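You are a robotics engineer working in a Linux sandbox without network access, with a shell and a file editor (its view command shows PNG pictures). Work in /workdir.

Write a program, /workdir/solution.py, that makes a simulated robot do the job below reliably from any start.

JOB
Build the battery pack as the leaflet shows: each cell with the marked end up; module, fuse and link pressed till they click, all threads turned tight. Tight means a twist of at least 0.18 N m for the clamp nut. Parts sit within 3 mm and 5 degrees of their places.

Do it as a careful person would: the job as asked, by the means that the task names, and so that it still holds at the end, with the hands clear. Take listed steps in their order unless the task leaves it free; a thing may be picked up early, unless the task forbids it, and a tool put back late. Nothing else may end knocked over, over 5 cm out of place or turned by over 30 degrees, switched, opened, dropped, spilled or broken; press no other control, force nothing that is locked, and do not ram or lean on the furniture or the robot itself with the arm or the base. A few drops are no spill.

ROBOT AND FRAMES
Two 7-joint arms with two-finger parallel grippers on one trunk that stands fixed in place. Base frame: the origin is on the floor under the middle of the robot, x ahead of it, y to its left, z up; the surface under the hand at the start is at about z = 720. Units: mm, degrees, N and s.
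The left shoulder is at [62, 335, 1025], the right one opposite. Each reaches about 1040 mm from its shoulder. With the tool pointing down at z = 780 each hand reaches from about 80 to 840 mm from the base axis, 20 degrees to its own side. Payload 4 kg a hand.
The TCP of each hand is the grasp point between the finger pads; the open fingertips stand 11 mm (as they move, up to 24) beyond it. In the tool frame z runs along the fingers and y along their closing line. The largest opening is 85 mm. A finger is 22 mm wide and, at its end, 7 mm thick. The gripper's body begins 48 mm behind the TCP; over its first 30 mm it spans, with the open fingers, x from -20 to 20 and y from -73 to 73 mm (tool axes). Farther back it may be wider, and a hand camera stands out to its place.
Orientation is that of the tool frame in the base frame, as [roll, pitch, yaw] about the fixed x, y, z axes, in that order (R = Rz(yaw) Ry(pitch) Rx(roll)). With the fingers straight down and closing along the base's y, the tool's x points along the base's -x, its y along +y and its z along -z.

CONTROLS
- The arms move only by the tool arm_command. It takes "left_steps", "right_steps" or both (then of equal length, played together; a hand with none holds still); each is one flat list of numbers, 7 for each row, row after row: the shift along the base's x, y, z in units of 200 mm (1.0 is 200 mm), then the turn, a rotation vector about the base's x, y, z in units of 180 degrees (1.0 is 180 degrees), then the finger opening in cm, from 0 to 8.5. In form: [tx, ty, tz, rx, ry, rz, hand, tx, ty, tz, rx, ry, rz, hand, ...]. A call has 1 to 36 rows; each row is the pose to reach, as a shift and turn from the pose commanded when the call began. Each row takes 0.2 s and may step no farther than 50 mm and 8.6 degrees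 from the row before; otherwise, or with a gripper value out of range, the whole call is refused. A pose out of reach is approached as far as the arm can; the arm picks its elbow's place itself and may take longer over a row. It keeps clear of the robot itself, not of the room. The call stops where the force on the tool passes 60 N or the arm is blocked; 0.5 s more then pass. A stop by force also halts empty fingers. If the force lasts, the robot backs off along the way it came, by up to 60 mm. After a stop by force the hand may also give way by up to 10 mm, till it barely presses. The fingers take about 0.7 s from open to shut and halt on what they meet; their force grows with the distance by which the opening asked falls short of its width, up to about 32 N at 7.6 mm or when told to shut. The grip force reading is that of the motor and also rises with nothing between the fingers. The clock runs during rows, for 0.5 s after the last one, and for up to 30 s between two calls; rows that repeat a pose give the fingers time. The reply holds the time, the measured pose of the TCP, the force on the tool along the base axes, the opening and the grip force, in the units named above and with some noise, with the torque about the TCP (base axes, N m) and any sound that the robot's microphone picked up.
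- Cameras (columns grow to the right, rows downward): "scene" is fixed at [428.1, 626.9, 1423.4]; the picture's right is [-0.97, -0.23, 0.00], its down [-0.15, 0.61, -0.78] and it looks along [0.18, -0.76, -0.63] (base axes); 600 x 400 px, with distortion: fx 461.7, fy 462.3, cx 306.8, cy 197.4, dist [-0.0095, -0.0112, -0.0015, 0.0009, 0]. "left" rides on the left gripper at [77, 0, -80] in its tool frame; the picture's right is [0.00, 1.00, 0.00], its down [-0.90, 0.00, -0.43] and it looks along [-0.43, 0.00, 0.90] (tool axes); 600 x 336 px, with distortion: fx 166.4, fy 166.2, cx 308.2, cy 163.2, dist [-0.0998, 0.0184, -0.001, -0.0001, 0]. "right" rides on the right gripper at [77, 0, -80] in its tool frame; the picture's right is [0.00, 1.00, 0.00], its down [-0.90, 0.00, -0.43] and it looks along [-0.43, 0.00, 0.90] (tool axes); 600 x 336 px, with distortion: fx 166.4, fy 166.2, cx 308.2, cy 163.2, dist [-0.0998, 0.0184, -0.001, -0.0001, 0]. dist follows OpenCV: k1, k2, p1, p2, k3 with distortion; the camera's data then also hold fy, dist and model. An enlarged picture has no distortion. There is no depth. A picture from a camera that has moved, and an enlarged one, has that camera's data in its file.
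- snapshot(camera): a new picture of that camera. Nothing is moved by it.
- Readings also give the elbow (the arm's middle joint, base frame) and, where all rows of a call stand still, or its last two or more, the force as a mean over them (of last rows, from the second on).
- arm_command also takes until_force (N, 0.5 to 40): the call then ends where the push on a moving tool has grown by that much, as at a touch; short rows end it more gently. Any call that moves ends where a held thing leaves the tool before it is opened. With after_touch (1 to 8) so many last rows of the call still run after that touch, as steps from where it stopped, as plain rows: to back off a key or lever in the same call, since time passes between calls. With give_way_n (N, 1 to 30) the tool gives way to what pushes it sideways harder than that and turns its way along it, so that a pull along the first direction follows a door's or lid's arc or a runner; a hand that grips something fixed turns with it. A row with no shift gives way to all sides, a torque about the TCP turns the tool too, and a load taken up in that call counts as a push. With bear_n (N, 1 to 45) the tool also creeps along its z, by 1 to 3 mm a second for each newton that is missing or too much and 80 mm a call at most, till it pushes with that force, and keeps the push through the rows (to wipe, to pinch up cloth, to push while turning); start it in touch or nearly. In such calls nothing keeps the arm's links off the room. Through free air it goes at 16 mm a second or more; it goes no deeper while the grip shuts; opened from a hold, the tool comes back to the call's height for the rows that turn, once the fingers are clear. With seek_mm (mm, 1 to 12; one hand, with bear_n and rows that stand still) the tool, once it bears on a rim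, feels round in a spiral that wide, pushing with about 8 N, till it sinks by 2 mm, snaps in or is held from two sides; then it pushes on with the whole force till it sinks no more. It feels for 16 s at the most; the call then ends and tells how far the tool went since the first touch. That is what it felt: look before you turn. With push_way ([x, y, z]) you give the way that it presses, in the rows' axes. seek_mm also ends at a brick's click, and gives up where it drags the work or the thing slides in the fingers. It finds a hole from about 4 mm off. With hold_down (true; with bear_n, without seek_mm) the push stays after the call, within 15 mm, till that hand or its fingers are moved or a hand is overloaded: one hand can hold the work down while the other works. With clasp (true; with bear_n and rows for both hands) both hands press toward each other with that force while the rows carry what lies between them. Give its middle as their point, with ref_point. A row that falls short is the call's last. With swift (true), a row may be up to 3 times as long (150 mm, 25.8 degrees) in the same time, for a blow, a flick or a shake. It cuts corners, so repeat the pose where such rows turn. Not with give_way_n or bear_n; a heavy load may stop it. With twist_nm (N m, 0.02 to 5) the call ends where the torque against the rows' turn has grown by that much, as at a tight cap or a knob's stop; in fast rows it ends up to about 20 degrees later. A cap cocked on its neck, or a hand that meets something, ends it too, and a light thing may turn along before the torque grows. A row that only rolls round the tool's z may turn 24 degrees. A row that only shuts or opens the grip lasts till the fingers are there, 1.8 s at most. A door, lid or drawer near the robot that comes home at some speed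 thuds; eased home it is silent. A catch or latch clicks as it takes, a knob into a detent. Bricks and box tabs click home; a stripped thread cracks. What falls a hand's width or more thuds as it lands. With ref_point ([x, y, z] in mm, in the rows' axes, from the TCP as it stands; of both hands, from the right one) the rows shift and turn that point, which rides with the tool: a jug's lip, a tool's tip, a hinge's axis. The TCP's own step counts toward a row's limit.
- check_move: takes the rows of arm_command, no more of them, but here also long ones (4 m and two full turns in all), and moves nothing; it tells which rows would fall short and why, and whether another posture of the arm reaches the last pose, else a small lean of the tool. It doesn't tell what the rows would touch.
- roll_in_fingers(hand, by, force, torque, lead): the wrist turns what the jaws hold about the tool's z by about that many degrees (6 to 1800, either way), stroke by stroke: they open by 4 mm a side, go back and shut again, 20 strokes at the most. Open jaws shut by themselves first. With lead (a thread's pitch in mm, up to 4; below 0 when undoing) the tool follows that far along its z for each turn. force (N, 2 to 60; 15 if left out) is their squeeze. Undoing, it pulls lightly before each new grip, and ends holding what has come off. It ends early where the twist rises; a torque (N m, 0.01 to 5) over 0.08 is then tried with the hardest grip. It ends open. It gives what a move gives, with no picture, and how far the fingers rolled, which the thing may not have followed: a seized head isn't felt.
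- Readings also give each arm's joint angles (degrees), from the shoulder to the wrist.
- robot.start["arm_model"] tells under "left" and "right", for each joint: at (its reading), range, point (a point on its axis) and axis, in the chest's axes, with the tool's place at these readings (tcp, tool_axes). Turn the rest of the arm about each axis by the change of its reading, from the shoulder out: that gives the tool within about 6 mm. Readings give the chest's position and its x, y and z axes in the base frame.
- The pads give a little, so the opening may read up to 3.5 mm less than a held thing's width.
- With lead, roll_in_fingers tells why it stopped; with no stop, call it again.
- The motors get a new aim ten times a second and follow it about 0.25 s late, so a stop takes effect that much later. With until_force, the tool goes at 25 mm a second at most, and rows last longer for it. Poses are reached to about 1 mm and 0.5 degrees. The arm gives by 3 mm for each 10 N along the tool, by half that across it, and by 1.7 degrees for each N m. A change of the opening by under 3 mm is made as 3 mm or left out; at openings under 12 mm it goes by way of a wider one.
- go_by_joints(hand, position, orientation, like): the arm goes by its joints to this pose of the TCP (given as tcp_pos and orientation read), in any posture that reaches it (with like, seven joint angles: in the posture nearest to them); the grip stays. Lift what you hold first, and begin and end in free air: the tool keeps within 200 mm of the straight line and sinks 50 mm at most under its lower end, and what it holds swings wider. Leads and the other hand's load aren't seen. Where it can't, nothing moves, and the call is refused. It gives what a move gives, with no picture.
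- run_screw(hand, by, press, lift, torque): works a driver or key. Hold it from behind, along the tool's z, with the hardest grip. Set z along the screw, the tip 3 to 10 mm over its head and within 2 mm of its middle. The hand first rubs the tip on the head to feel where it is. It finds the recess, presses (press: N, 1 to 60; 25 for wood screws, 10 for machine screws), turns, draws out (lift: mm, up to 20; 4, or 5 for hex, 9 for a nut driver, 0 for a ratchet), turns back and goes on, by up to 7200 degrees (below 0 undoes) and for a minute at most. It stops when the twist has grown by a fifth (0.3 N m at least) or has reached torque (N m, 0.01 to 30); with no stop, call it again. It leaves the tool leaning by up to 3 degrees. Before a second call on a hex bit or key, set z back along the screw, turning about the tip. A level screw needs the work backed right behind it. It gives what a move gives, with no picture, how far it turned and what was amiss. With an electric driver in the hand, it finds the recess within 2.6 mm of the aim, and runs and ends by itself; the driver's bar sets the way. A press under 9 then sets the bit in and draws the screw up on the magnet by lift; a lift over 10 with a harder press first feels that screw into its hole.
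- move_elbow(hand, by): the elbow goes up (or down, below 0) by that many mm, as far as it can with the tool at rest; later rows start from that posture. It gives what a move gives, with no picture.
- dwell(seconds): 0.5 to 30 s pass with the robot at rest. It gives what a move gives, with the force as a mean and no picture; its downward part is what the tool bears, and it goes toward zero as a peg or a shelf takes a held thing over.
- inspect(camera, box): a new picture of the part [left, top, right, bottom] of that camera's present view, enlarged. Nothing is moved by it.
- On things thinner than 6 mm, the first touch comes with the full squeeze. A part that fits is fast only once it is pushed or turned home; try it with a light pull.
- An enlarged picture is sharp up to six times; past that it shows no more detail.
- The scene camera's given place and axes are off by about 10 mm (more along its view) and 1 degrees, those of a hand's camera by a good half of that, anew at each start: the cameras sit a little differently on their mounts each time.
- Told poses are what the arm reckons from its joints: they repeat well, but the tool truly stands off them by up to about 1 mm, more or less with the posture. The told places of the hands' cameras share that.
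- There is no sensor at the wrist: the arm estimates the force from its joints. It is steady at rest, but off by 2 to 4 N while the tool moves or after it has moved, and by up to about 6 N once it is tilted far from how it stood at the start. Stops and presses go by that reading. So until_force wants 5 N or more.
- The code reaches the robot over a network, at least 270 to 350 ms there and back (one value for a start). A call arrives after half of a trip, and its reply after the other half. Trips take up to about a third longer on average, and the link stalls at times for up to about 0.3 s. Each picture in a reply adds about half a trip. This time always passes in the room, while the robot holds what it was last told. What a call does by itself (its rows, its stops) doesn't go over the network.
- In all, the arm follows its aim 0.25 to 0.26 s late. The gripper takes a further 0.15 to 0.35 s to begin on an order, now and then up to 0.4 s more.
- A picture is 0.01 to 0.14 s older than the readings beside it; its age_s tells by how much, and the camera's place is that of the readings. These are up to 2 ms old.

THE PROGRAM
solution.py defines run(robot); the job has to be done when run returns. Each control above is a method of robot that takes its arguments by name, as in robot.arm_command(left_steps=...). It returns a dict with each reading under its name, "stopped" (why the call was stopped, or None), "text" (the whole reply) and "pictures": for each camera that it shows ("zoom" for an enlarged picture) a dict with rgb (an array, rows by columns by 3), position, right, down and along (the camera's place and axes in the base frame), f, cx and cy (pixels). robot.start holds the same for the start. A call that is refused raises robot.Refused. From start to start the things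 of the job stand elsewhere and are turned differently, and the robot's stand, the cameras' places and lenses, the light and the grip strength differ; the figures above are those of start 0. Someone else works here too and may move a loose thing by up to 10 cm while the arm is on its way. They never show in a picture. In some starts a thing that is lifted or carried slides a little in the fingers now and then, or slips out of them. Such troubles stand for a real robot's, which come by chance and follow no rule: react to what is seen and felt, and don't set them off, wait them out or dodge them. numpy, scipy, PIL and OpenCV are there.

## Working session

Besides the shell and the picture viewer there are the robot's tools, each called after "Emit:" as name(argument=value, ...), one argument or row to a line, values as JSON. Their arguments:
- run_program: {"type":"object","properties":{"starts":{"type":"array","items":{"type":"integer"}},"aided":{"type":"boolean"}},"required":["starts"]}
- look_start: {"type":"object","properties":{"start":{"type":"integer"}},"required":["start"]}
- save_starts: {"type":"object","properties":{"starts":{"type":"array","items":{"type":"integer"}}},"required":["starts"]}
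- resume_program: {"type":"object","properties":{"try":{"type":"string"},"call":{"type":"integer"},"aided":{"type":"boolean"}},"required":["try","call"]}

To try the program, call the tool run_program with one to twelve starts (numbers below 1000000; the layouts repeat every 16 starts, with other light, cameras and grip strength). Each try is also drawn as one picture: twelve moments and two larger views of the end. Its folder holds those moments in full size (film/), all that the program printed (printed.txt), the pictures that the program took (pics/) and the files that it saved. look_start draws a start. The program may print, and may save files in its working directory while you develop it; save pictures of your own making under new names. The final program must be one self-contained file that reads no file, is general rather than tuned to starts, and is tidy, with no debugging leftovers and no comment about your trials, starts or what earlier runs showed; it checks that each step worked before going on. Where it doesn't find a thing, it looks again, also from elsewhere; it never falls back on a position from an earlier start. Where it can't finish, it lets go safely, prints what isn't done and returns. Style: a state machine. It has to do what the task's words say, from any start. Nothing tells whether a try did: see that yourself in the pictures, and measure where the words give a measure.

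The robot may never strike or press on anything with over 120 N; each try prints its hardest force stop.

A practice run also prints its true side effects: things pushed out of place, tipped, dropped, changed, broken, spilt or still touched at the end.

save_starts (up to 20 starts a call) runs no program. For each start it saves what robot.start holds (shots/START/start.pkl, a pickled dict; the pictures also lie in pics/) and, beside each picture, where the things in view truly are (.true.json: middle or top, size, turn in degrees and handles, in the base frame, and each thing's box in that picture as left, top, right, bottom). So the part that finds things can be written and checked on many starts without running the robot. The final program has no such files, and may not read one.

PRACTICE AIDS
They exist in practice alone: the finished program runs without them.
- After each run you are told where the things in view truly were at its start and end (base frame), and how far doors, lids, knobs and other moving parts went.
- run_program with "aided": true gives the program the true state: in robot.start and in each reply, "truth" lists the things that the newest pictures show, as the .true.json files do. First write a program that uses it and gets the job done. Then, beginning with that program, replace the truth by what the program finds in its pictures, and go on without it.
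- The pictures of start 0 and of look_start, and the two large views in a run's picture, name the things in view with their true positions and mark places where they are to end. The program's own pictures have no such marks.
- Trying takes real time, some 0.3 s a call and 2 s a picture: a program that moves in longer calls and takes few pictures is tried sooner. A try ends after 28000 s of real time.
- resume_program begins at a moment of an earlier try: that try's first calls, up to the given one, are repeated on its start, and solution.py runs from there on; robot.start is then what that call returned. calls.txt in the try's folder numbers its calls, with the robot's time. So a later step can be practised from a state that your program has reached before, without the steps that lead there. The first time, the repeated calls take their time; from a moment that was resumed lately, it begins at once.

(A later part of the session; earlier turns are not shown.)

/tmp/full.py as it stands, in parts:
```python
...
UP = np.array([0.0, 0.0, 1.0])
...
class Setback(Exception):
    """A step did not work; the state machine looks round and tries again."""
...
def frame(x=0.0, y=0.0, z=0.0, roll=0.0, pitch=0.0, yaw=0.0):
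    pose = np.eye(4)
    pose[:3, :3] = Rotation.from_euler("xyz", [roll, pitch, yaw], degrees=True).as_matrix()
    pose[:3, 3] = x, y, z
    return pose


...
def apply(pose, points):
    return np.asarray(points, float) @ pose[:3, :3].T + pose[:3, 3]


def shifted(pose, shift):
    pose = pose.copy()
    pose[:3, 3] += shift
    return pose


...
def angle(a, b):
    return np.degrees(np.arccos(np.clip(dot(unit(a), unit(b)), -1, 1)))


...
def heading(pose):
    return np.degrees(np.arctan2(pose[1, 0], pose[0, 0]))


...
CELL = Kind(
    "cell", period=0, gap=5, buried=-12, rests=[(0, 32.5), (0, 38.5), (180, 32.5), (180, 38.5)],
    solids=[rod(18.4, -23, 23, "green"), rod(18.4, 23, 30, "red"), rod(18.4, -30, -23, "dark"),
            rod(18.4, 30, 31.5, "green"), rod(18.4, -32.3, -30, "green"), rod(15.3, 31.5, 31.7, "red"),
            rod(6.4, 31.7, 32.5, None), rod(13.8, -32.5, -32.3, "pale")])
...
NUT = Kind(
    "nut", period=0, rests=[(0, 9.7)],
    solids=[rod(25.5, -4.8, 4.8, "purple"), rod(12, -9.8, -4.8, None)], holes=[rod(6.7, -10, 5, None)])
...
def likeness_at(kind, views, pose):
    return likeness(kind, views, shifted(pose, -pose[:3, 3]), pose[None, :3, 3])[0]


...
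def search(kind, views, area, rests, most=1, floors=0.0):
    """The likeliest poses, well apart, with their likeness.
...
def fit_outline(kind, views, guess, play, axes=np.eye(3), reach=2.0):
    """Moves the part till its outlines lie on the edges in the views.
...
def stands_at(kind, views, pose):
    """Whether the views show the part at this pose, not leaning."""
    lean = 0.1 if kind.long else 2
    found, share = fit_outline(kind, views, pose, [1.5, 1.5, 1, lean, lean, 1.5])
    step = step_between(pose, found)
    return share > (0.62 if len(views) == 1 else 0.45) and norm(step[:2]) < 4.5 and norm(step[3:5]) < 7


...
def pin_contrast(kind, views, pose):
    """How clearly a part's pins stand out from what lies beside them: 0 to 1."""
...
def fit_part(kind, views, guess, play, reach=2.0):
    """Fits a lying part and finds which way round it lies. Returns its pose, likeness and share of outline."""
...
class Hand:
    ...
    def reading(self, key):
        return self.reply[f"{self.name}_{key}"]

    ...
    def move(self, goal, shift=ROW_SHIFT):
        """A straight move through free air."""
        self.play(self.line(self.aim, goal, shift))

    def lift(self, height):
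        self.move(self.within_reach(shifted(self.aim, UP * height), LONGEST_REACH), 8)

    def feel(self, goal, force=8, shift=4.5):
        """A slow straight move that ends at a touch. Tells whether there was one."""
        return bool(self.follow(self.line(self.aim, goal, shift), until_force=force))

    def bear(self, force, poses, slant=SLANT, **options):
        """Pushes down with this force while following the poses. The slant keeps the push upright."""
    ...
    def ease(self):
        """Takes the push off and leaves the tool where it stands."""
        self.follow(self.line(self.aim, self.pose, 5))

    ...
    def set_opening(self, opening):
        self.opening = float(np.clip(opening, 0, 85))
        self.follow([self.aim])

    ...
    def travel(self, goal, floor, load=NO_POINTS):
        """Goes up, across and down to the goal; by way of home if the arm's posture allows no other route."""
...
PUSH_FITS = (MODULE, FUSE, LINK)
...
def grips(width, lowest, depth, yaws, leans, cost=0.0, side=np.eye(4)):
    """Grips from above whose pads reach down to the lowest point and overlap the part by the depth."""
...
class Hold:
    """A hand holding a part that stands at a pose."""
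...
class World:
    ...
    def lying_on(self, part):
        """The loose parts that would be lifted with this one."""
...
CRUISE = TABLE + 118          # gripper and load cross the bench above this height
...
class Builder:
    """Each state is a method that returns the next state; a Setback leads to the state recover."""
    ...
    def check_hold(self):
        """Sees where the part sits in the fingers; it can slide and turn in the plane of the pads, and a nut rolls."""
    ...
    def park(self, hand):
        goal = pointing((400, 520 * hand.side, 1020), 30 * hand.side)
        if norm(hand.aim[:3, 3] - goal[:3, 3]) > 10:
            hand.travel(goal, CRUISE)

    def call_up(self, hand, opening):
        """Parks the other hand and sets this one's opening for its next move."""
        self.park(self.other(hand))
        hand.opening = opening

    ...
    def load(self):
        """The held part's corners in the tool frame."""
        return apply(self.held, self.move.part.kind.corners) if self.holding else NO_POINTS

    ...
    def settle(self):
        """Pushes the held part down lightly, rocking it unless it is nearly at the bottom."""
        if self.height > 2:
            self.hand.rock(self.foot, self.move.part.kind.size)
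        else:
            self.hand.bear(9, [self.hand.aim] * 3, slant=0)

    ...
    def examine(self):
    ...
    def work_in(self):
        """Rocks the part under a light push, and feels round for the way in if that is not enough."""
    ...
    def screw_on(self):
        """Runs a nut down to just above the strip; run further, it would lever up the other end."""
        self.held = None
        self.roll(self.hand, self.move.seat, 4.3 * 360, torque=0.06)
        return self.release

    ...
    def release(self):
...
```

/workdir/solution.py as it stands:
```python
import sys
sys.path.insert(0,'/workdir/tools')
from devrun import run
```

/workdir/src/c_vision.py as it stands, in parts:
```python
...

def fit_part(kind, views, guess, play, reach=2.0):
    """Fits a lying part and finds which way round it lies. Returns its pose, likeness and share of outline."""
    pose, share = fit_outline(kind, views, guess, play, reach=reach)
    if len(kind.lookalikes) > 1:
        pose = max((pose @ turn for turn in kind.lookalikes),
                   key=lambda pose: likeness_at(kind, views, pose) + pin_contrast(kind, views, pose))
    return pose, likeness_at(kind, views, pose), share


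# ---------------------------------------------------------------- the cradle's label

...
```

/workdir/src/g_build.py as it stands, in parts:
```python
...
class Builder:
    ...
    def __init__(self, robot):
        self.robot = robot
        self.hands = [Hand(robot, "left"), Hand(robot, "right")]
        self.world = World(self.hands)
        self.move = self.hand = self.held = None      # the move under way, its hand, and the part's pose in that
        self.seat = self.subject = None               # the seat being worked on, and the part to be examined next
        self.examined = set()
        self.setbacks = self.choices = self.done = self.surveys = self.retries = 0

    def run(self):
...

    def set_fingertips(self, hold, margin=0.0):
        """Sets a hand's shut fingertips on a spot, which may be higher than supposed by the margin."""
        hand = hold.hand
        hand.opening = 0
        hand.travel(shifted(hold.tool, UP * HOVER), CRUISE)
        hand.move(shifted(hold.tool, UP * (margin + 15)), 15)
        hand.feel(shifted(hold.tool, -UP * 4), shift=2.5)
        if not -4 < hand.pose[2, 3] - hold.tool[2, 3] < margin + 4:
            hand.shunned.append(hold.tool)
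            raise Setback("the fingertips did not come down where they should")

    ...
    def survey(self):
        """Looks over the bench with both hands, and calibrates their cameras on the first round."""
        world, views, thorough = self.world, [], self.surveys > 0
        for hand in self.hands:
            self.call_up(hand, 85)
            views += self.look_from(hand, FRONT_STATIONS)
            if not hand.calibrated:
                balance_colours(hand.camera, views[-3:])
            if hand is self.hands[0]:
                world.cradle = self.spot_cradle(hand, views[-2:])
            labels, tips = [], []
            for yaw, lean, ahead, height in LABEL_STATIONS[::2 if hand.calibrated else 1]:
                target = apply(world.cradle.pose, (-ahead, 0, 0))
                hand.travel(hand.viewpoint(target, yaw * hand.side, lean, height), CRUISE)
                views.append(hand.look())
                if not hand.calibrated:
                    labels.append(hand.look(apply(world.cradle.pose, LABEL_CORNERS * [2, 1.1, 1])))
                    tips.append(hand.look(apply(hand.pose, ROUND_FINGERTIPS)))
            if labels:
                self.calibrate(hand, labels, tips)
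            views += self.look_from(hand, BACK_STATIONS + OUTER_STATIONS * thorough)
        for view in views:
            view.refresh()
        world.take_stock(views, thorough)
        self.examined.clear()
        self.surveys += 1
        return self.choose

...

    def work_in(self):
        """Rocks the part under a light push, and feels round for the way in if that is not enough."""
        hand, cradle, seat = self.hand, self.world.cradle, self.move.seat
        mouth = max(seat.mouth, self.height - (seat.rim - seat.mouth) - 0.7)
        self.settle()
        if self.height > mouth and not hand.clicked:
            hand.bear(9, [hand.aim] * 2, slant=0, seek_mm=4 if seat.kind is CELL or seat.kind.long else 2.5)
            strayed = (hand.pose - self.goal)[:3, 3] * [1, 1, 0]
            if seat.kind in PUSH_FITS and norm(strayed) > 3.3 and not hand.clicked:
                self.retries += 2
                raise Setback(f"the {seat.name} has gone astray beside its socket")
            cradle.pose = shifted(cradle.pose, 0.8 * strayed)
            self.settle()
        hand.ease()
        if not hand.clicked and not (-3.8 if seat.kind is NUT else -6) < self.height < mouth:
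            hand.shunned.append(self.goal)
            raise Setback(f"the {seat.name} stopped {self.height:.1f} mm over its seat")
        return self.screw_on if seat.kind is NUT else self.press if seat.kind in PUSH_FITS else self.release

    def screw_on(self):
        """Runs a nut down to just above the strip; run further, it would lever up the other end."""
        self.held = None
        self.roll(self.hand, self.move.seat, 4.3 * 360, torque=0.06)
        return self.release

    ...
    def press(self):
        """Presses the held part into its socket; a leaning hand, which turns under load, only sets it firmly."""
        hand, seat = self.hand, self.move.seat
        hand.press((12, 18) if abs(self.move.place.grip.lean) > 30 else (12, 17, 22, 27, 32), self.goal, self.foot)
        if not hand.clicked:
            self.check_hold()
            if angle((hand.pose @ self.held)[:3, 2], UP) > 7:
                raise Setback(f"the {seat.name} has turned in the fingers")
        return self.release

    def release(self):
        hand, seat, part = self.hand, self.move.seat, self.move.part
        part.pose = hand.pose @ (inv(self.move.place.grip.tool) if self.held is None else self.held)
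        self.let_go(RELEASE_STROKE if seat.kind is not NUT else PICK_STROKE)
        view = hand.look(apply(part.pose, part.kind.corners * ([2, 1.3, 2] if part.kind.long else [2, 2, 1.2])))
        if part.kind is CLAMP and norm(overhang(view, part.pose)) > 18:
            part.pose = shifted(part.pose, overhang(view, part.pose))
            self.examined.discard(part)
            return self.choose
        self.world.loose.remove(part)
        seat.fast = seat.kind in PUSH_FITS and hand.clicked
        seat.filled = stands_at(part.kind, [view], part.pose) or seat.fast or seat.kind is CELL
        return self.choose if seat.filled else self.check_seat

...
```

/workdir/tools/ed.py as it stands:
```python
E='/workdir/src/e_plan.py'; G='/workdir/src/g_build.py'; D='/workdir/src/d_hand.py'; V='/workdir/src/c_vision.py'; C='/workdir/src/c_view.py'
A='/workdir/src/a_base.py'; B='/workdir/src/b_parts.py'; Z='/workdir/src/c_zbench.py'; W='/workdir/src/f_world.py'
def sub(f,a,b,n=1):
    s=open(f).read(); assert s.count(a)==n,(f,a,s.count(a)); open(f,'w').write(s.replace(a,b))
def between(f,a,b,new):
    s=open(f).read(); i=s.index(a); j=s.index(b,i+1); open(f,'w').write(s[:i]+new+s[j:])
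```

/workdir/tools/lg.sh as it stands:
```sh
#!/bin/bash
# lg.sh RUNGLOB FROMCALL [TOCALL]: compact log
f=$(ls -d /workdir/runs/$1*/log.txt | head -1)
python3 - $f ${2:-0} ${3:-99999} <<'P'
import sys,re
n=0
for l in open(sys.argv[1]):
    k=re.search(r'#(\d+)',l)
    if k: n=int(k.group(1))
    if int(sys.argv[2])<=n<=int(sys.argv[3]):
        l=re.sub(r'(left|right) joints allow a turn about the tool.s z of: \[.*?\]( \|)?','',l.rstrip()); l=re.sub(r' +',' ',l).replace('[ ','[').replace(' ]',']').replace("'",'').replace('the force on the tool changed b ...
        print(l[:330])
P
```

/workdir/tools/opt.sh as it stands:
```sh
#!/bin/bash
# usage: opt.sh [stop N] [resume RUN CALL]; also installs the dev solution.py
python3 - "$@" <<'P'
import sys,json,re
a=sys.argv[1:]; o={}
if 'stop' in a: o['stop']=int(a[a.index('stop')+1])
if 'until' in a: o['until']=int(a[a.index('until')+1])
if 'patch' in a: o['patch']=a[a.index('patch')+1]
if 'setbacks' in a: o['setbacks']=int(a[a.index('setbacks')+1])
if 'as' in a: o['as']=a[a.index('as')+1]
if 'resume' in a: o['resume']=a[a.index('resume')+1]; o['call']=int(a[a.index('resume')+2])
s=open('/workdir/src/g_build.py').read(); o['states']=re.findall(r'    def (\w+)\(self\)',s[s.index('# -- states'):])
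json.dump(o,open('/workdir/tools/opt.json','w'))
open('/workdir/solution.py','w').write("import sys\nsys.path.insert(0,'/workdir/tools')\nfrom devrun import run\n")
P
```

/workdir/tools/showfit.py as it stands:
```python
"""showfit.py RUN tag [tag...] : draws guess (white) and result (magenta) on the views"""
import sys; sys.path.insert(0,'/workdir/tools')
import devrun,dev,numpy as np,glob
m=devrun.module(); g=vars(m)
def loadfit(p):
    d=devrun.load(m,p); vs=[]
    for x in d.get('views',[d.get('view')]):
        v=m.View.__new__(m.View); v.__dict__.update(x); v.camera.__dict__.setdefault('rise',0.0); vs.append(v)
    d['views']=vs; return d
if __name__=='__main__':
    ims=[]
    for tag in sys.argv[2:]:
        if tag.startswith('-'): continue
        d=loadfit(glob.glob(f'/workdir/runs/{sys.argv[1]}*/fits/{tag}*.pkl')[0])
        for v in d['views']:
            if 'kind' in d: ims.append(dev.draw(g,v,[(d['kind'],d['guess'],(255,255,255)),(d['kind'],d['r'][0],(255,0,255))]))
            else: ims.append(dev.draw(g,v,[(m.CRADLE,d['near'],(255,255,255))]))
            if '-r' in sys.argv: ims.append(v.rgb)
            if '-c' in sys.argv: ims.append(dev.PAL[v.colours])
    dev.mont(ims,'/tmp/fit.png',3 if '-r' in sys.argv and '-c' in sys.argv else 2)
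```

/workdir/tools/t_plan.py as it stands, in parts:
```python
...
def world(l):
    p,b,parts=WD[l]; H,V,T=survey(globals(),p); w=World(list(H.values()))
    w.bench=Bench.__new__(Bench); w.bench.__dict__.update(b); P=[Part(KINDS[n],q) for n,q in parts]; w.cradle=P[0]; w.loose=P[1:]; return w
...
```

```bash
cd /workdir; tools/lg.sh 051_start492 700 790 | cut -c1-230; grep -E "^(FETCH|DRAG|SET_DOWN|EXAMINE)" runs/051_start492/log.txt | tail -22 | cut -c1-120
```

```text
 #700 t1832 r {uf8} p[740.2 -477.4 745.2] w37.9 F[0 0 0] e[-0.3 0.1 -0.6]
 #701 t1834 r p[740.4 -477.5 745.3] w28.8 F[-1 0 0] e[-0.1 0.1 -0.5]
 #702 t1836 r p[740.3 -477.7 805.7] w28.8 F[0 0 -1] e[-0.2 -0.1 -0.1]
INSERT #702 t1836
 #704 t1842 r p[619.9 -39.3 863.1] w28.8 F[0 0 -1] e[0.1 0.3 0.]
 label (14, array([-0.42, 0.03, -0.16, 0.08]))
 fit 706_o37 check_hold fuse step [1.15 -0. 1.19 -0. 0.02 0.] [1.] err [0.19 -0.97 -0.45] tilt 0.0/0
 #708 t1846 r p[619.7 -39.7 864.5] w28.8 F[0 0 0] e[0.3 -0.1 -0.2]
 #709 t1847 r p[619.4 -39.2 821.7] w28.8 F[1 0 -1] e[0. 0.4 0.7]
 #710 t1850 r {uf8} p[619.6 -39.6 779.2] w28.8 F[0 0 1] e[0.2 -0. -0.5] S[0.2 -0.1 13.2]0.1deg,y-0.2
 #711 t1853 r {uf8} p[619.9 -39.4 770.7] w28.8 F[1 0 1] e[0.5 0.2 6.7] S[0.6 0.1 4.7]0.2deg,y-0.2 STOP11: TOUCH
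WORK_IN #711 t1853
 #712 t1858 r {rock: 8} p[619.7 -39.7 768.9] w28.8 F[2 -1 9] e[1.4 0.5 -1.8] S[0.4 -0.1 3.]0.6deg,y-0.2
 #713 t1859 r p[619.7 -39.7 768.8] w28.8 F[1 -1 0] e[0. -0. -0.1] S[0.5 -0.1 3.]0.7deg,y-0.1
PRESS #713 t1859
 #714 t1862 r {bear_n: 12} p[619.6 -39.7 767.5] w28.8 F[3 0 12] e[-0.4 -0.2 -1.6] S[0.4 -0. 1.8]1.0deg,y-0.0
 #715 t1866 r {bear_n: 18} p[619.7 -39.5 765.9] w28.8 F[6 1 17] e[3.6 2.1 7.2] S[0.5 0. 0.1]0.7deg,y-0.3 heard: snap
 tq [-0.12, -0.32, 0.06] [(cradle, [668, -28, 765], -90.0), (clamp, [687, -28, 793], 0), (strip, [687, -28, 805], 0), (nut, [688, -134, 810], 0), (nut, [687, 80, 810], 0), (module, [640, 32, 742], 0), (fuse, [640, -40, 749], 1)]
 #717 t1868 r p[619.7 -39.5 766.] w28.8 F[1 1 -1] e[0. -0. 0.1] S[0.4 0.1 0.1]0.5deg,y-0.1
RELEASE #717 t1868
 #718 t1869 r p[619.9 -39.4 766.8] w34.9 F[1 0 0] e[0.2 0.1 0.9]
 #719 t1872 r p[620.5 -39.5 827.6] w34.9 F[0 0 -1] e[0.8 -0. 1.7]
 fit 720_o38 stands_at fuse step [-0.54 -0.16 0.73 -0.27 -0.1 0.12] [0.8] err [0.22 -0.12 0.15] tilt 0.6/0
CHOOSE #720 t1872
DRAG #720 t1872
 #722 t1881 r p[723. -400.7 817.8] w0.0 F[0 0 0] e[0.1 -0. 0.3]
 #723 t1882 r p[722.5 -400.6 772.3] w0.0 F[1 -1 0] e[-0.4 0.1 -0.2]
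 #724 t1885 r {uf8} p[723.4 -400.6 753.4] w0.0 F[0 0 -1] e[0.5 0.1 -0.1]
PRINT Setback in drag: the fingertips did not come down where they should
 truth [(cradle, [667, -28, 765], 0), (cell, [688, -87, 764], 0), (cell, [687, -15, 764], 180), (cell, [687, 9, 764], 0), (cell, [687, 33, 764], 180), (cell, [688, -39, 764], 0), (cell, [688, -111, 764], 180), (cell, [687, 57, 764
RECOVER #724 t1885
 #725 t1886 l p[399.9 522. 1018.7] w33.6 F[-1 3 1] e[0. -0.1 0.]
 #726 t1887 r p[723.5 -400.5 753.7] w0.0 F[0 0 -1] e[0.1 0.1 0.3]
 #727 t1891 r p[723. -400.7 878.] w0.0 F[0 0 -2] e[-0.4 -0.1 0.4]
 #728 t1892 l p[399.9 522. 1018.7] w33.6 F[-1 3 1] e[0. -0.1 0.]
 #729 t1893 l p[399.9 522.1 1018.7] w33.6 F[-2 3 1] e[0. 0. 0.]
 #730 t1894 r p[723.1 -401. 900.] w0.0 F[1 -1 -1] e[-0.2 -0.4 0.4]
 #731 t1897 r p[519.1 -400.4 999.8] w0.0 F[1 0 0] e[-0.2 0.4 0.2]
UNFOLD #731 t1897
 #732 t1904 r go_by_joints{position: [480, -330, 1040]} p[479.9 -330.3 1040.5] w0.0 F[0 -1 -1]
 #733 t1908 l go_by_joints{position: [480, 330, 1040]} p[479.9 329.8 1040.] w33.6 F[-2 4 1]
SURVEY #733 t1908
 #735 t1911 r p[400.2 -519.1 1019.2] w0.0 F[0 0 0] e[-0.5 0.7 -0.5]
 #737 t1915 l p[581.9 382.5 908.8] w85.3 F[-2 2 2] e[0.3 0. -0.6]
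 #740 t1919 l p[581.5 112.6 909.5] w85.3 F[-1 4 2] e[-0.1 0.1 0.1]
 #743 t1922 l p[631.8 22.2 890.] w85.3 F[-2 5 1] e[0. -0.3 0.5]
 #746 t1925 l p[655.6 -25.2 879.3] w85.3 F[-1 4 2] e[-0. 0.4 -0.2]
 label (16, array([-0.09, -1.6 , 0.02, 0.13]))
 #749 t1928 l p[655.2 -27. 879.6] w85.3 F[-2 3 0] e[-0.3 0.2 0.1]
 #752 t1933 l p[647.1 9.7 879.6] w85.3 F[-1 2 0] e[0.2 0.2 0.3]
 #755 t1938 l p[537.1 -11.5 879.7] w85.3 F[-1 4 1] e[0.1 -0.2 0.4]
 #758 t1942 l p[599.9 180.1 909.6] w85.3 F[-2 4 1] e[0.4 0.3 0.3]
 #761 t1946 l p[620.1 399.5 908.9] w85.3 F[-2 3 1] e[-0.4 0.5 -0.4]
 #764 t1950 l p[599.2 550.5 909.4] w85.3 F[-2 2 0] e[-0.2 0.4 0.1]
 #767 t1955 l p[591. 541.9 899.2] w85.3 F[-2 4 2] e[-0. -0.7 -0.3]
 #770 t1959 l p[399.6 521.7 1019.] w85.3 F[-1 2 0] e[0. -0.1 -0.4]
 #772 t1963 r p[582.4 -418.4 910.] w84.8 F[0 -1 0] e[0.8 0.4 0.3]
 #775 t1967 r p[581.8 -148.8 909.4] w84.8 F[1 -1 -1] e[0.2 -0. -0.3]
 #778 t1970 r p[631.4 -58.4 890.4] w84.8 F[0 -1 -1] e[-0.2 0.4 0.6]
 #781 t1973 r p[651.5 -29.8 879.6] w84.8 F[0 0 -1] e[-0.2 -0.5 -0.2]
 #784 t1978 r p[648.2 -64.7 879.7] w84.8 F[0 -2 -1] e[-0. 0.3 0.]
 #787 t1983 r p[541.1 -50. 879.2] w84.8 F[1 1 -1] e[0.3 -0.1 -0.3]
 #790 t1987 r p[601. -220. 910.] w84.8 F[0 0 -1] e[-0.2 0. 0.4]
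FETCH #928 t2268 link>[560.92 133.  ] [560.54  69.5  725.93] l+0/179:0.0 l+0/-90:0.0
FETCH #931 t2276 link>link [560.62  71.49 725.92] l+45/-90:0.0 l+45/-179:2.1
FETCH #934 t2282 link>[560.92 133.  ] [560.41  69.75 725.92] l+0/179:0.0 l+0/-90:0.0
FETCH #937 t2290 link>link [560.6   71.41 725.91] l+45/-90:0.0 l+45/-179:2.1
FETCH #940 t2296 link>[560.92 133.  ] [560.62  69.41 725.91] l+0/179:0.0 l+0/-90:0.0
FETCH #943 t2304 link>link [560.45  71.36 725.9 ] l+45/-90:0.0 l+45/-179:2.1
FETCH #946 t2310 link>link [560.64  69.42 725.9 ] l-45/-90:0.7 l-45/0:3.2
FETCH #949 t2316 link>link [560.83  72.   725.9 ] l+45/-90:0.0 l+45/-179:2.1
FETCH #952 t2322 link>link [560.85  69.48 725.9 ] l-45/-90:0.7 l-45/0:3.2
FETCH #955 t2328 link>link [560.81  71.94 725.9 ] l+45/-90:0.0 l+45/-179:2.1
FETCH #958 t2334 link>link [560.68  69.44 725.9 ] l-45/-90:0.7 l-45/0:3.2
FETCH #961 t2340 link>link [560.81  71.9  725.9 ] l+45/-90:0.0 l+45/-179:2.1
FETCH #964 t2346 link>link [560.62  69.73 725.89] l-45/-90:0.7 l-45/0:3.2
FETCH #967 t2352 link>link [560.71  71.84 725.9 ] l+45/-90:0.0 l+45/-179:2.1
FETCH #970 t2358 link>link [560.5   69.86 725.89] l-45/-90:0.7 l-45/0:3.2
FETCH #973 t2363 link>link [560.8   71.84 725.89] l+45/-90:0.0 l+45/-179:2.1
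FETCH #976 t2369 link>link [560.66  69.67 725.89] l-45/-90:0.7 l-45/0:3.2
FETCH #979 t2375 link>link [560.89  71.86 725.89] l+45/-90:0.0 l+45/-179:2.1
FETCH #982 t2381 link>link [560.42  69.52 725.88] l-45/-89:0.7 l-45/0:3.2
FETCH #985 t2387 link>link [560.95  72.02 725.88] l+45/-90:0.0 l+45/-179:2.1
FETCH #988 t2393 link>link [560.66  69.63 725.88] l-45/-90:0.7 l-45/0:3.2
FETCH #991 t2398 link>link [560.91  71.82 725.88] l+45/-90:0.0 l+45/-179:2.1
```

```bash
cd /workdir; tools/lg.sh 051_start492 790 928 | grep -vE "^ #[0-9]+ t[0-9]+ [lr] p" | cut -c1-200 | head -40; grep -n "confirm link" runs/051_start492/log.txt | head -3 | cut -c1-200; grep "truth" runs/051_start492/log.txt | tail -1 | grep -o "('link[^)]*)"; python3 tools/showfit.py 051_start492 $(grep "confirm link" runs/051_start492/log.txt | head -2 | awk '{print $2}')
```

```text
CHOOSE #800 t2000
EXAMINE #800 t2000
 fit 806_p28 confirm link step [0.31 0.57 -0.03 -0. 0. 0.77] [0.89 0.97] err [-0.57 -1.02 -0.11] tilt 90.0/90
CHOOSE #806 t2012
FETCH #806 t2012 link>[560.92 73.8] [733.71 -468.45 726.] r-20/-148:0.0 r-20/-90:0.0
 fit 809_p29 confirm link step [0.1 -0.36 0. 0. -0. 0.24] [0.96 1.] err [-0.46 -1.4 0.] tilt 90.0/90
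 #811 t2022 r {uf8} p[730.6 -471.1 747.] w31.2 F[2 0 0] e[-0.2 0.2 -1.]
SET_DOWN #813 t2026
 fit 816_o39 check_hold link step [1.72 0. 1.34 -0. 0. 0.] [0.9] err [0.04 -0.93 1.56] tilt 89.7/89
 #818 t2036 r {uf6} p[561.7 67.8 749.4] w22.0 F[-1 -3 5] e[0.2 0. 3.2]
CHOOSE #820 t2041
FETCH #820 t2041 link>link [560.92 73.8 726.] l+45/-90:0.0 l+45/-179:2.1
 fit 826_p30 confirm link step [-0.1 -4.18 -0. -0. -0. 179.9] [0.96 0.93] err [-0.17 6.62 -0.] tilt 90.0/90
CHOOSE #826 t2057
FETCH #826 t2057 link>link [560.82 69.62 726.] l-45/-90:0.7 l-45/0:3.2
 fit 829_p31 confirm link step [0.12 2.09 0. -0. -0. 179.84] [0.96 0.9] err [-0.08 -1.29 -0.] tilt 90.0/90
CHOOSE #829 t2063
FETCH #829 t2063 link>link [560.94 71.71 726.] l+45/-90:0.0 l+45/-179:2.1
 fit 832_p32 confirm link step [-0.11 -1.95 -0. 0. 0.01 -179.83] [0.96 0.94] err [-0.17 6.77 -0.01] tilt 90.0/90
CHOOSE #832 t2069
FETCH #832 t2069 link>link [560.82 69.77 725.99] l-45/-90:0.7 l-45/0:3.2
 fit 835_p33 confirm link step [-0.11 2.25 0. -0. -0.01 179.93] [0.96 0.9] err [-0.3 -0.98 -0.] tilt 90.0/90
CHOOSE #835 t2075
FETCH #835 t2075 link>link [560.71 72.02 726.] l+45/-90:0.0 l+45/-179:2.1
 fit 838_p34 confirm link step [0.05 -2.29 -0. 0. 0.01 -179.95] [0.96 0.94] err [-0.23 6.73 -0.01] tilt 90.0/90
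CHOOSE #838 t2081
FETCH #838 t2081 link>link [560.76 69.73 725.99] l-45/-90:0.7 l-45/0:3.2
 fit 841_p35 confirm link step [0.01 2.19 0. 0. 0.01 -179.93] [0.96 0.9] err [-0.23 -1.08 -0.01] tilt 90.0/90
CHOOSE #841 t2086
FETCH #841 t2086 link>link [560.77 71.92 725.99] l+45/-90:0.0 l+45/-179:2.1
 fit 844_p36 confirm link step [-0.26 -2.22 -0.01 -0. -0.01 179.9] [0.96 0.94] err [-0.47 6.7 -0.01] tilt 90.0/90
CHOOSE #844 t2092
FETCH #844 t2092 link>link [560.52 69.7 725.99] l-45/-90:0.7 l-45/0:3.2
 fit 847_p37 confirm link step [0.23 2.17 0. 0. 0.01 -179.87] [0.96 0.93] err [-0.26 -1.13 -0.01] tilt 90.0/90
CHOOSE #847 t2098
FETCH #847 t2098 link>link [560.74 71.87 725.99] l+45/-90:0.0 l+45/-179:2.1
 fit 850_p38 confirm link step [-0.02 -2.02 -0.01 -0. -0.02 179.9] [0.96 0.94] err [-0.27 6.85 -0.02] tilt 90.0/90
CHOOSE #850 t2104
FETCH #850 t2104 link>link [560.72 69.85 725.98] l-45/-90:0.7 l-45/0:3.2
 fit 853_p39 confirm link step [0.25 2.06 0. -0. -0.02 179.98] [0.96 0.93] err [-0.04 -1.09 -0.02] tilt 90.0/90
463:  fit 519_p21 confirm link step [ 0.69 -0.21 -0.01  0.   -0.   -0.15] [0.95 0.95] err [ 0.28 -1.38 -0.59] tilt 90.0/90
720:  fit 806_p28 confirm link step [ 0.31  0.57 -0.03 -0.    0.    0.77] [0.89 0.97] err [-0.57 -1.02 -0.11] tilt 90.0/90
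724:  fit 809_p29 confirm link step [ 0.1  -0.36  0.    0.   -0.    0.24] [0.96 1.  ] err [-0.46 -1.4   0.  ] tilt 90.0/90
('link', [730, -470, 726], 90)
```

View /tmp/fit.png

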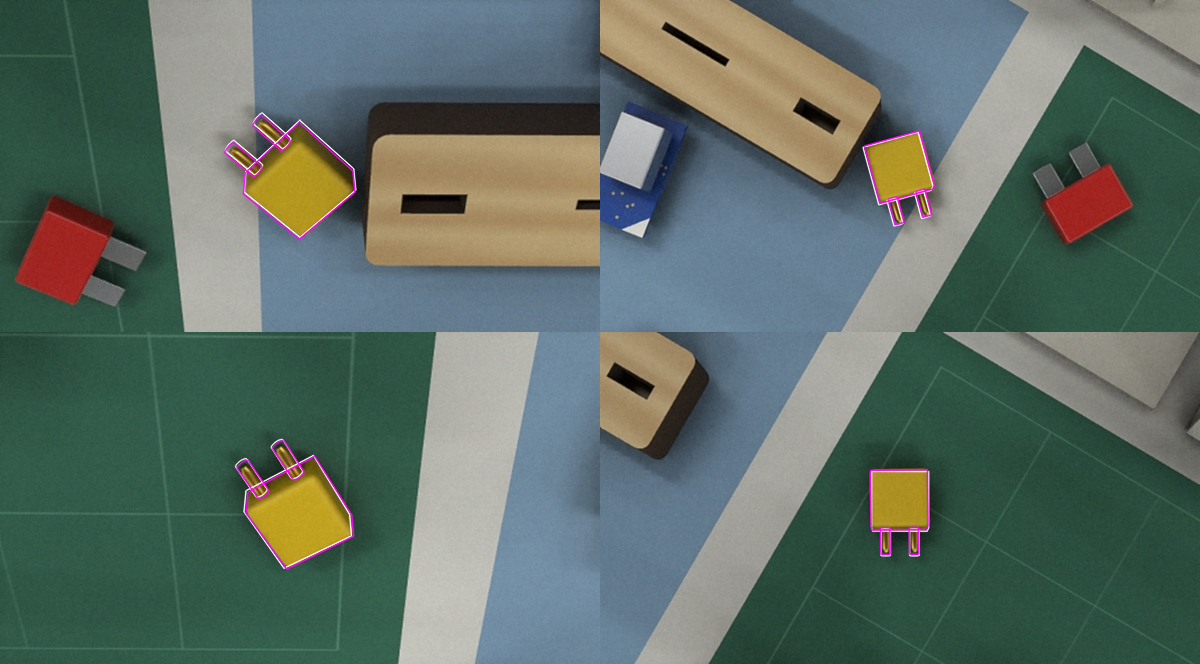

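```bash
cd /workdir; cp -r src bak/src_ctx15a
PYTHONPATH=tools python3 - <<'E'
from ed import *
sub(V,'''def fit_part(kind, views, guess, play, reach=2.0):
    """Fits a lying part and finds which way round it lies. Returns its pose, likeness and share of outline."""
    pose, share = fit_outline(kind, views, guess, play, reach=reach)
    if len(kind.lookalikes) > 1:
        pose = max((pose @ turn for turn in kind.lookalikes),
                   key=lambda pose: likeness_at(kind, views, pose) + pin_contrast(kind, views, pose))
''','''def fit_part(kind, views, guess, play, reach=2.0):
    """Fits a lying part. Returns its pose, likeness and share of outline.

    Which way round it lies is only decided from several views, since in one its body may hide its pins.
    """
    pose, share = fit_outline(kind, views, guess, play, reach=reach)
    if len(kind.lookalikes) > 1 and len(views) > 1:
        pose = max((pose @ turn for turn in kind.lookalikes),
                   key=lambda pose: likeness_at(kind, views, pose) + pin_contrast(kind, views, pose))
''')
between(G,'''    def work_in(self):''','''    def screw_on(self):''','''    def work_in(self):
        """Rocks the part under a light push, and feels round for the way in if that is not enough."""
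        hand, cradle, seat = self.hand, self.world.cradle, self.move.seat
        mouth, strayed = max(seat.mouth, self.height - (seat.rim - seat.mouth) - 0.7), np.zeros(3)
        self.settle()
        if self.height > mouth and not hand.clicked:
            hand.bear(9, [hand.aim] * 2, slant=0, seek_mm=4 if seat.kind is CELL or seat.kind.long else 2.5)
            strayed = (hand.pose - self.goal)[:3, 3] * [1, 1, 0]
            cradle.pose = shifted(cradle.pose, 0.8 * strayed)
            self.settle()
        hand.ease()
        entered = (-3.8 if seat.kind is NUT else -6) < self.height < mouth
        if seat.kind in PUSH_FITS:
            self.doubtful = norm(strayed) > 3.3 or not entered
            return self.press
        if not entered:
            hand.shunned.append(self.goal)
            raise Setback(f"the {seat.name} stopped {self.height:.1f} mm over its seat")
        return self.screw_on if seat.kind is NUT else self.release

''')
between(G,'''        if not hand.clicked:
            self.check_hold()
''','''    def release(self):''','''        if not hand.clicked:
            self.check_hold()
            if self.doubtful or angle((hand.pose @ self.held)[:3, 2], UP) > 7:
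                hand.shunned.append(self.goal)
                self.retries += 1
                raise Setback(f"the {seat.name} has not clearly gone into its socket")
        return self.release

''')
sub(G,'''        seat.filled = stands_at(part.kind, [view], part.pose) or seat.fast or seat.kind is CELL
''','''        seat.filled |= stands_at(part.kind, [view], part.pose) or seat.fast or seat.kind is CELL
''')
sub(G,'''        for hand in self.hands:
            hand.ease()
            if hand.aim[2, 3] < CRUISE + 30:
''','''        for hand in self.hands:
            hand.ease()
        if self.holding and self.move.seat and self.move.seat.kind in PUSH_FITS and self.sticks():
            self.move.seat.filled = True
            return self.release
        for hand in self.hands:
            if hand.aim[2, 3] < CRUISE + 30:
''')
sub(G,'''    def set_fingertips(self''','''    def sticks(self):
        """Whether the held part is so firmly in its socket that a light pull begins to lift the pack."""
        hand, start = self.hand, self.hand.aim
        if self.height > self.move.seat.rim or norm((hand.pose - self.goal)[:2, 3]) > 10:
            return False
        hand.move(shifted(start, UP * 6), 3)
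        if hand.reading("force")[2] > -3.5:
            return False
        hand.move(start, 3)
        self.settle()
        hand.ease()
        return True

    def set_fingertips(self''')
sub(G,'''        self.examined = set()
        self.setbacks''','''        self.examined = set()
        self.doubtful = False                         # whether the held part may have missed its socket
        self.setbacks''')
E
tools/build.sh; awk 'length>120{print FILENAME": "FNR": "length}' src/*.py
```

```text
undefined set()
unused []
self attrs unknown {'__dict__'}
2186 lines; over 120: 18
src/c_vision.py: 142: 127
src/c_vision.py: 276: 121
src/c_zbench.py: 63: 122
src/e_plan.py: 68: 122
src/e_plan.py: 69: 131
src/e_plan.py: 129: 134
src/e_plan.py: 133: 121
src/e_plan.py: 154: 130
src/e_plan.py: 173: 126
src/e_plan.py: 190: 135
src/e_plan.py: 194: 124
src/e_plan.py: 198: 125
src/f_world.py: 42: 130
src/f_world.py: 49: 129
src/f_world.py: 64: 130
src/f_world.py: 78: 122
src/g_build.py: 38: 121
src/g_build.py: 245: 126
```

```bash
cd /workdir; cat tools/p_l10.py; for s in 506 522; do tools/lg.sh 051_start$s 95 | grep -v "^ #.*dwell" | cut -c1-210 | tail -42; done
```

```text
def tru(name):
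    PX.n+=1; T=PX.r.snapshot(camera='scene').get('truth') or []
    return [next(t for t in T if t['name']==n) for n in name]
def rel():
    try: c,s=tru(['cell clamp','contact strip'])
    except StopIteration: LOG('    REL hidden'); return
    C=frame(*c['centre'],yaw=c['yaw']%180-90); S=frame(*s['centre'],yaw=s['yaw']%180-90)
    LOG('    REL',(inv(C)@S)[:3,3],'yaw',heading(inv(C)@S).round(1),'tilts',c['tilt'],s['tilt'],'clamp',c['centre'])
    return C,S
import os
def is10():
    return any(t['name']=='contact strip' and norm(np.array(t['centre'])-(619,-7,738))<2 for t in PX.start['truth'])
def variant():
    LOG('cwd',os.getcwd())
    x=re.search(r'start(\d+)',os.getcwd())
    if x: return int(x[1])//16%3
    for k in range(3):
        try: os.close(os.open('/tmp/claims/%d'%k,os.O_CREAT|os.O_EXCL)); return k
        except FileExistsError: pass
        except OSError: break
    return int(PX.start['pictures']['left']['cx']*10)%3
def grip_at(self,hand,y,opening):
    C,S=rel(); mid=(apply(C,(0,y,0))+apply(S,(0,y,0)))/2
    tool=pointing((mid[0],mid[1],TABLE+3+24),(heading(C)+heading(S))/2+90*hand.side,0)
    self.call_up(hand,opening); hand.travel(shifted(tool,UP*60),CRUISE); hand.feel(tool); hand.set_opening(0)
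def wait(hand,s):
    PX.n+=1; hand.reply=PX.r.dwell(seconds=s); return hand.width
def survey(self):
    hand=self.hands[0]; v=variant(); LOG('variant',v)
    grip_at(self,hand,100,60); w=[hand.width]
    while len(w)<15 and w[-1]>w[0]-2: w.append(wait(hand,10))
    LOG('W',w); hand.set_opening(60); hand.lift(80)
    grip_at(self,hand,-110,80)
    for k in range(10):
        w=[]
        for j in range(8):
            if v==2:
                for by in (6,-6):
                    PX.n+=1; hand.reply=PX.r.roll_in_fingers(hand='left',by=by,force=60)
                hand.aim=hand.pose; hand.opening=hand.width
            if v==0: hand.set_opening(hand.width+5)
            if v!=1: hand.set_opening(0)
            w.append(wait(hand,{0:8,1:10,2:0.5}[v]))
        LOG('W',hand.reply['time_s'],w); rel()
        if w[-1]<40: break
    hand.set_opening(80); hand.lift(80); rel()
    return None
if is10(): Builder.survey=survey
 #95 t346 l p[601.9 -111.7 748.8] w79.6 F[-1 -1 0] e[0. 0.1 0.]
 #96 t349 l p[601.8 -111.9 828.8] w80.1 F[-1 0 0] e[-0.1 -0.1 0.]
 REL [-79.81 -27.11 3.] yaw 48.0 tilts 0 179 clamp [629.0, 2.0, 726.0]
PRINT Not done: cell 1 (plus up), cell 3 (plus up), cell 5 (plus up), cell 7 (plus up), cell 2 (minus up), cell 4 (minus up), cell 6 (minus up), cell 8 (minus up), clamp, contact strip, right nut, left nut, gua
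END t349 [cell 1 (plus up), cell 3 (plus up), cell 5 (plus up), cell 7 (plus up), cell 2 (minus up), cell 4 (minus up), cell 6 (minus up), cell 8 (minus up), clamp, contact strip, right nut, left nut, guard mod
```

```bash
cd /workdir; for s in 506 522 538; do echo == $s; grep -E "^W|REL|variant|TRUTH" runs/051_start$s/log.txt | cut -c1-170; done; for r in runs/049* runs/050*; do echo == $r; grep -E "^W|REL|variant" $r/log.txt | cut -c1-150 | head -14; done; python3 - <<'E'
import json,glob
for f in glob.glob('/workdir/shots/10/*/*scene*.true.json')+glob.glob('/workdir/shots/10/*scene*.true.json'):
    d=json.load(open(f))
    for t in d if isinstance(d,list) else d['things']: print(t['name'],t['centre'],t.get('yaw'),t.get('tilt'))
    break
E
```

```text
== 506
variant 1
    REL [-11.05  -7.61  12.  ] yaw -2.0 tilts 0 2 clamp [631.0, -1.0, 726.0]
W [34.5, 34.5, 34.5, 33.9, 33.9, 33.9, 33.9, 33.6, 33.6, 33.6, 33.6, 33.6, 33.6, 32.7, 32.7]
    REL [-15.01  -8.17  12.  ] yaw -5.0 tilts 0 1 clamp [630.0, -1.0, 726.0]
W 280.1 [50.1, 49.5, 48.9, 50.7, 27.6, 27.6, 27.6, 27.6]
    REL [-50.23 -13.46  12.  ] yaw 20.0 tilts 1 95 clamp [632.0, 3.0, 728.0]
    REL [-51.45 -12.75   5.  ] yaw 22.0 tilts 0 163 clamp [632.0, 3.0, 726.0]
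== 522
variant 2
    REL [-11.05  -7.61  12.  ] yaw -2.0 tilts 0 2 clamp [631.0, -1.0, 726.0]
W [34.3, 34.3, 34.3, 34.0, 34.0, 34.0, 33.7, 33.7, 33.7, 33.7, 32.8, 32.5, 32.0]
    REL [-15.01  -8.17  12.  ] yaw -6.0 tilts 0 1 clamp [630.0, -1.0, 726.0]
W 228.1 [51.2, 50.8, 50.3, 50.0, 49.6, 49.1, 48.8, 50.0]
    REL [-15.7   -9.57  11.  ] yaw -3.0 tilts 0 2 clamp [630.0, 0.0, 727.0]
W 343.9 [50.8, 27.5, 27.5, 27.5, 27.5, 27.5, 27.5, 27.5]
    REL [-79.81 -27.11   2.  ] yaw 48.0 tilts 0 179 clamp [629.0, 2.0, 727.0]
    REL [-79.81 -27.11   3.  ] yaw 48.0 tilts 0 179 clamp [629.0, 2.0, 726.0]
== 538
variant 0
    REL [-11.05  -7.61  12.  ] yaw -2.0 tilts 0 2 clamp [631.0, -1.0, 726.0]
W [34.4, 34.4, 34.0, 34.0, 34.0, 33.6, 33.6, 32.8, 32.0]
    REL [-14.02  -8.03  12.  ] yaw -5.0 tilts 0 1 clamp [629.0, -1.0, 726.0]
W 241.7 [50.0, 48.8, 50.0, 0.0, 0.0, 0.0, 0.0, 0.0]
    REL hidden
    REL hidden
== runs/049_start490
    REL [-11.05  -7.61  12.  ] yaw -2.0 tilts 0 2 clamp [631.0, -1.0, 726.0]
    REL [-11.05  -7.61  11.  ] yaw -2.0 tilts 0 2 clamp [630.0, -1.0, 727.0]
    REL [-14.02  -8.03  11.  ] yaw -5.0 tilts 0 1 clamp [629.0, -1.0, 727.0]
    REL [-15.15  -7.91  11.  ] yaw -7.0 tilts 0 1 clamp [629.0, -1.0, 727.0]
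    REL [-15.15  -7.91  12.  ] yaw -7.0 tilts 0 1 clamp [629.0, -1.0, 726.0]
== runs/050_start490
    REL [-15.15  -7.91  12.  ] yaw -7.0 tilts 0 1 clamp [629.0, -1.0, 726.0]
    REL [-15.01  -8.17  11.  ] yaw -7.0 tilts 0 1 clamp [630.0, -1.0, 727.0]
    REL [-15.01  -8.17  11.  ] yaw -6.0 tilts 0 1 clamp [629.0, -1.0, 727.0]
    REL [-15.01  -8.17  11.  ] yaw -6.0 tilts 0 1 clamp [629.0, -1.0, 727.0]
    REL [-16.    -8.31  11.  ] yaw -6.0 tilts 0 1 clamp [630.0, -1.0, 727.0]
    REL [-16.    -8.31  12.  ] yaw -7.0 tilts 0 1 clamp [630.0, -1.0, 726.0]
pack cradle [733.0, 40.0, 765.0] -94.0 0
pack cell [575.0, 354.0, 752.0] 25.0 0
pack cell [743.0, 394.0, 752.0] 56.0 0
pack cell [618.0, 324.0, 752.0] 49.0 0
pack cell [715.0, 323.0, 758.0] -90.0 180
pack cell [588.0, 224.0, 752.0] 161.0 0
pack cell [715.0, 277.0, 758.0] -90.0 180
pack cell [633.0, 171.0, 752.0] -65.0 0
pack cell [772.0, 256.0, 752.0] -163.0 0
cell clamp [631.0, -1.0, 726.0] 82.0 0
contact strip [619.0, -7.0, 738.0] -100.0 2
clamp nut [671.0, -200.0, 727.0] 85.0 0
clamp nut [776.0, -230.0, 727.0] -102.0 0
guard module [527.0, -162.0, 729.0] 60.0 0
pack fuse [620.0, -161.0, 724.0] -129.0 90
arming link [631.0, -304.0, 726.0] 171.0 90
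```

```bash
cd /workdir; cat > tools/p_l10.py <<'E'
def tru(name):
    PX.n+=1; T=PX.r.snapshot(camera='scene').get('truth') or []
    return [next(t for t in T if t['name']==n) for n in name]
def rel():
    try: c,s=tru(['cell clamp','contact strip'])
    except StopIteration: LOG('    REL hidden'); return
    C=frame(*c['centre'],yaw=c['yaw']%180-90); S=frame(*s['centre'],yaw=s['yaw']%180-90)
    LOG('    REL',(inv(C)@S)[:3,3],'yaw',heading(inv(C)@S).round(1),'tilts',c['tilt'],s['tilt'],'clamp',c['centre'])
    return C,S
import os
def wait(hand,s):
    PX.n+=1; hand.reply=PX.r.dwell(seconds=s); return hand.width
def spot(strip,clamp,y):
    S,C=[p.pose@frame(yaw=180*(p.pose[1,1]<0)) for p in (strip,clamp)]
    a=apply(C,(0,y,0)); b=apply(S,(0,apply(inv(S),a)[1],0)); mid=(a+b)/2
    return frame(mid[0],mid[1],TABLE,yaw=(heading(C)+heading(S))/2), 26.5+norm((a-b)[:2])
def take(self,hand,pose,width,lean):
    g=grips(width,(0,0,3),11,[-90*hand.side],[lean])[0]; tool=pose@g.tool
    hand.opening=width+22; hand.travel(shifted(tool,UP*60),CRUISE); hand.feel(tool); hand.set_opening(0)
orig_choose=Builder.choose
def choose(self):
    w=self.world; v=(int(re.search(r'start(\d+)',os.getcwd())[1])-554)//16
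    holder,limited,drop=('grip','tips','none')[v%3],v//3%2,(1.5,2.3)[v//6%2]; LOG('variant',v,holder,limited,drop)
    strip,clamp=[next(p for p in w.loose if p.kind is k) for k in (STRIP,CLAMP)]
    for p in (strip,clamp):
        self.subject=p; Builder.examine(self)
    rel(); LOG('seen',(inv(clamp.pose)@strip.pose)[:3,3],heading(inv(clamp.pose)@strip.pose),w.lying_on(clamp))
    L,R=self.hands
    self.call_up(L,60); take(self,L,*spot(strip,clamp,100),0); ws=[L.width]
    while len(ws)<30 and ws[-1]>ws[0]-drop: ws.append(wait(L,8))
    LOG('W',ws); L.set_opening(60); L.lift(80); rel()
    for p in (strip,clamp):
        self.subject=p; Builder.examine(self)
    LOG('seen',(inv(clamp.pose)@strip.pose)[:3,3],heading(inv(clamp.pose)@strip.pose))
    self.call_up(R,60); take(self,R,*spot(strip,clamp,-105),15); R.set_opening(R.width+20)
    S=strip.pose@frame(yaw=180*(strip.pose[1,1]<0))
    if holder=='grip':
        tool=S@grips(20,(0,0,2),10,[-90],[15])[0].tool
        L.opening=32; L.travel(shifted(tool,UP*60),CRUISE); L.feel(tool); L.set_opening(0)
    if holder=='tips':
        g=grips(0,(0,0,0),1,[-90],[15])[0]; self.set_fingertips(Hold(L,g,frame(*strip.top,yaw=heading(S)),0)); L.bear(10,[L.aim]*8,hold_down=True)
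    R.set_opening(0); w0=R.width
    if limited: R.set_opening(w0-10)
    ws=[R.width]
    while len(ws)<40 and ws[-1]>w0-6: ws.append(wait(R,8))
    LOG('W',ws,R.reading('grasp_force'),R.reading('force'),R.reply['left_force'],R.reply['left_width']); rel()
    R.set_opening(w0+20); R.lift(80); self.park(R); rel()
    if holder=='grip':
        L.lift(25); rel(); L.feel(shifted(L.aim,-UP*27),force=6); L.set_opening(35)
    if holder=='tips': L.ease()
    L.lift(80); self.park(L); rel()
    return None
Builder.choose=choose
E
tools/opt.sh patch p_l10.py setbacks 0; python3 -c "print([554+16*k for k in range(12)])"
```

```text
[554, 570, 586, 602, 618, 634, 650, 666, 682, 698, 714, 730]
```

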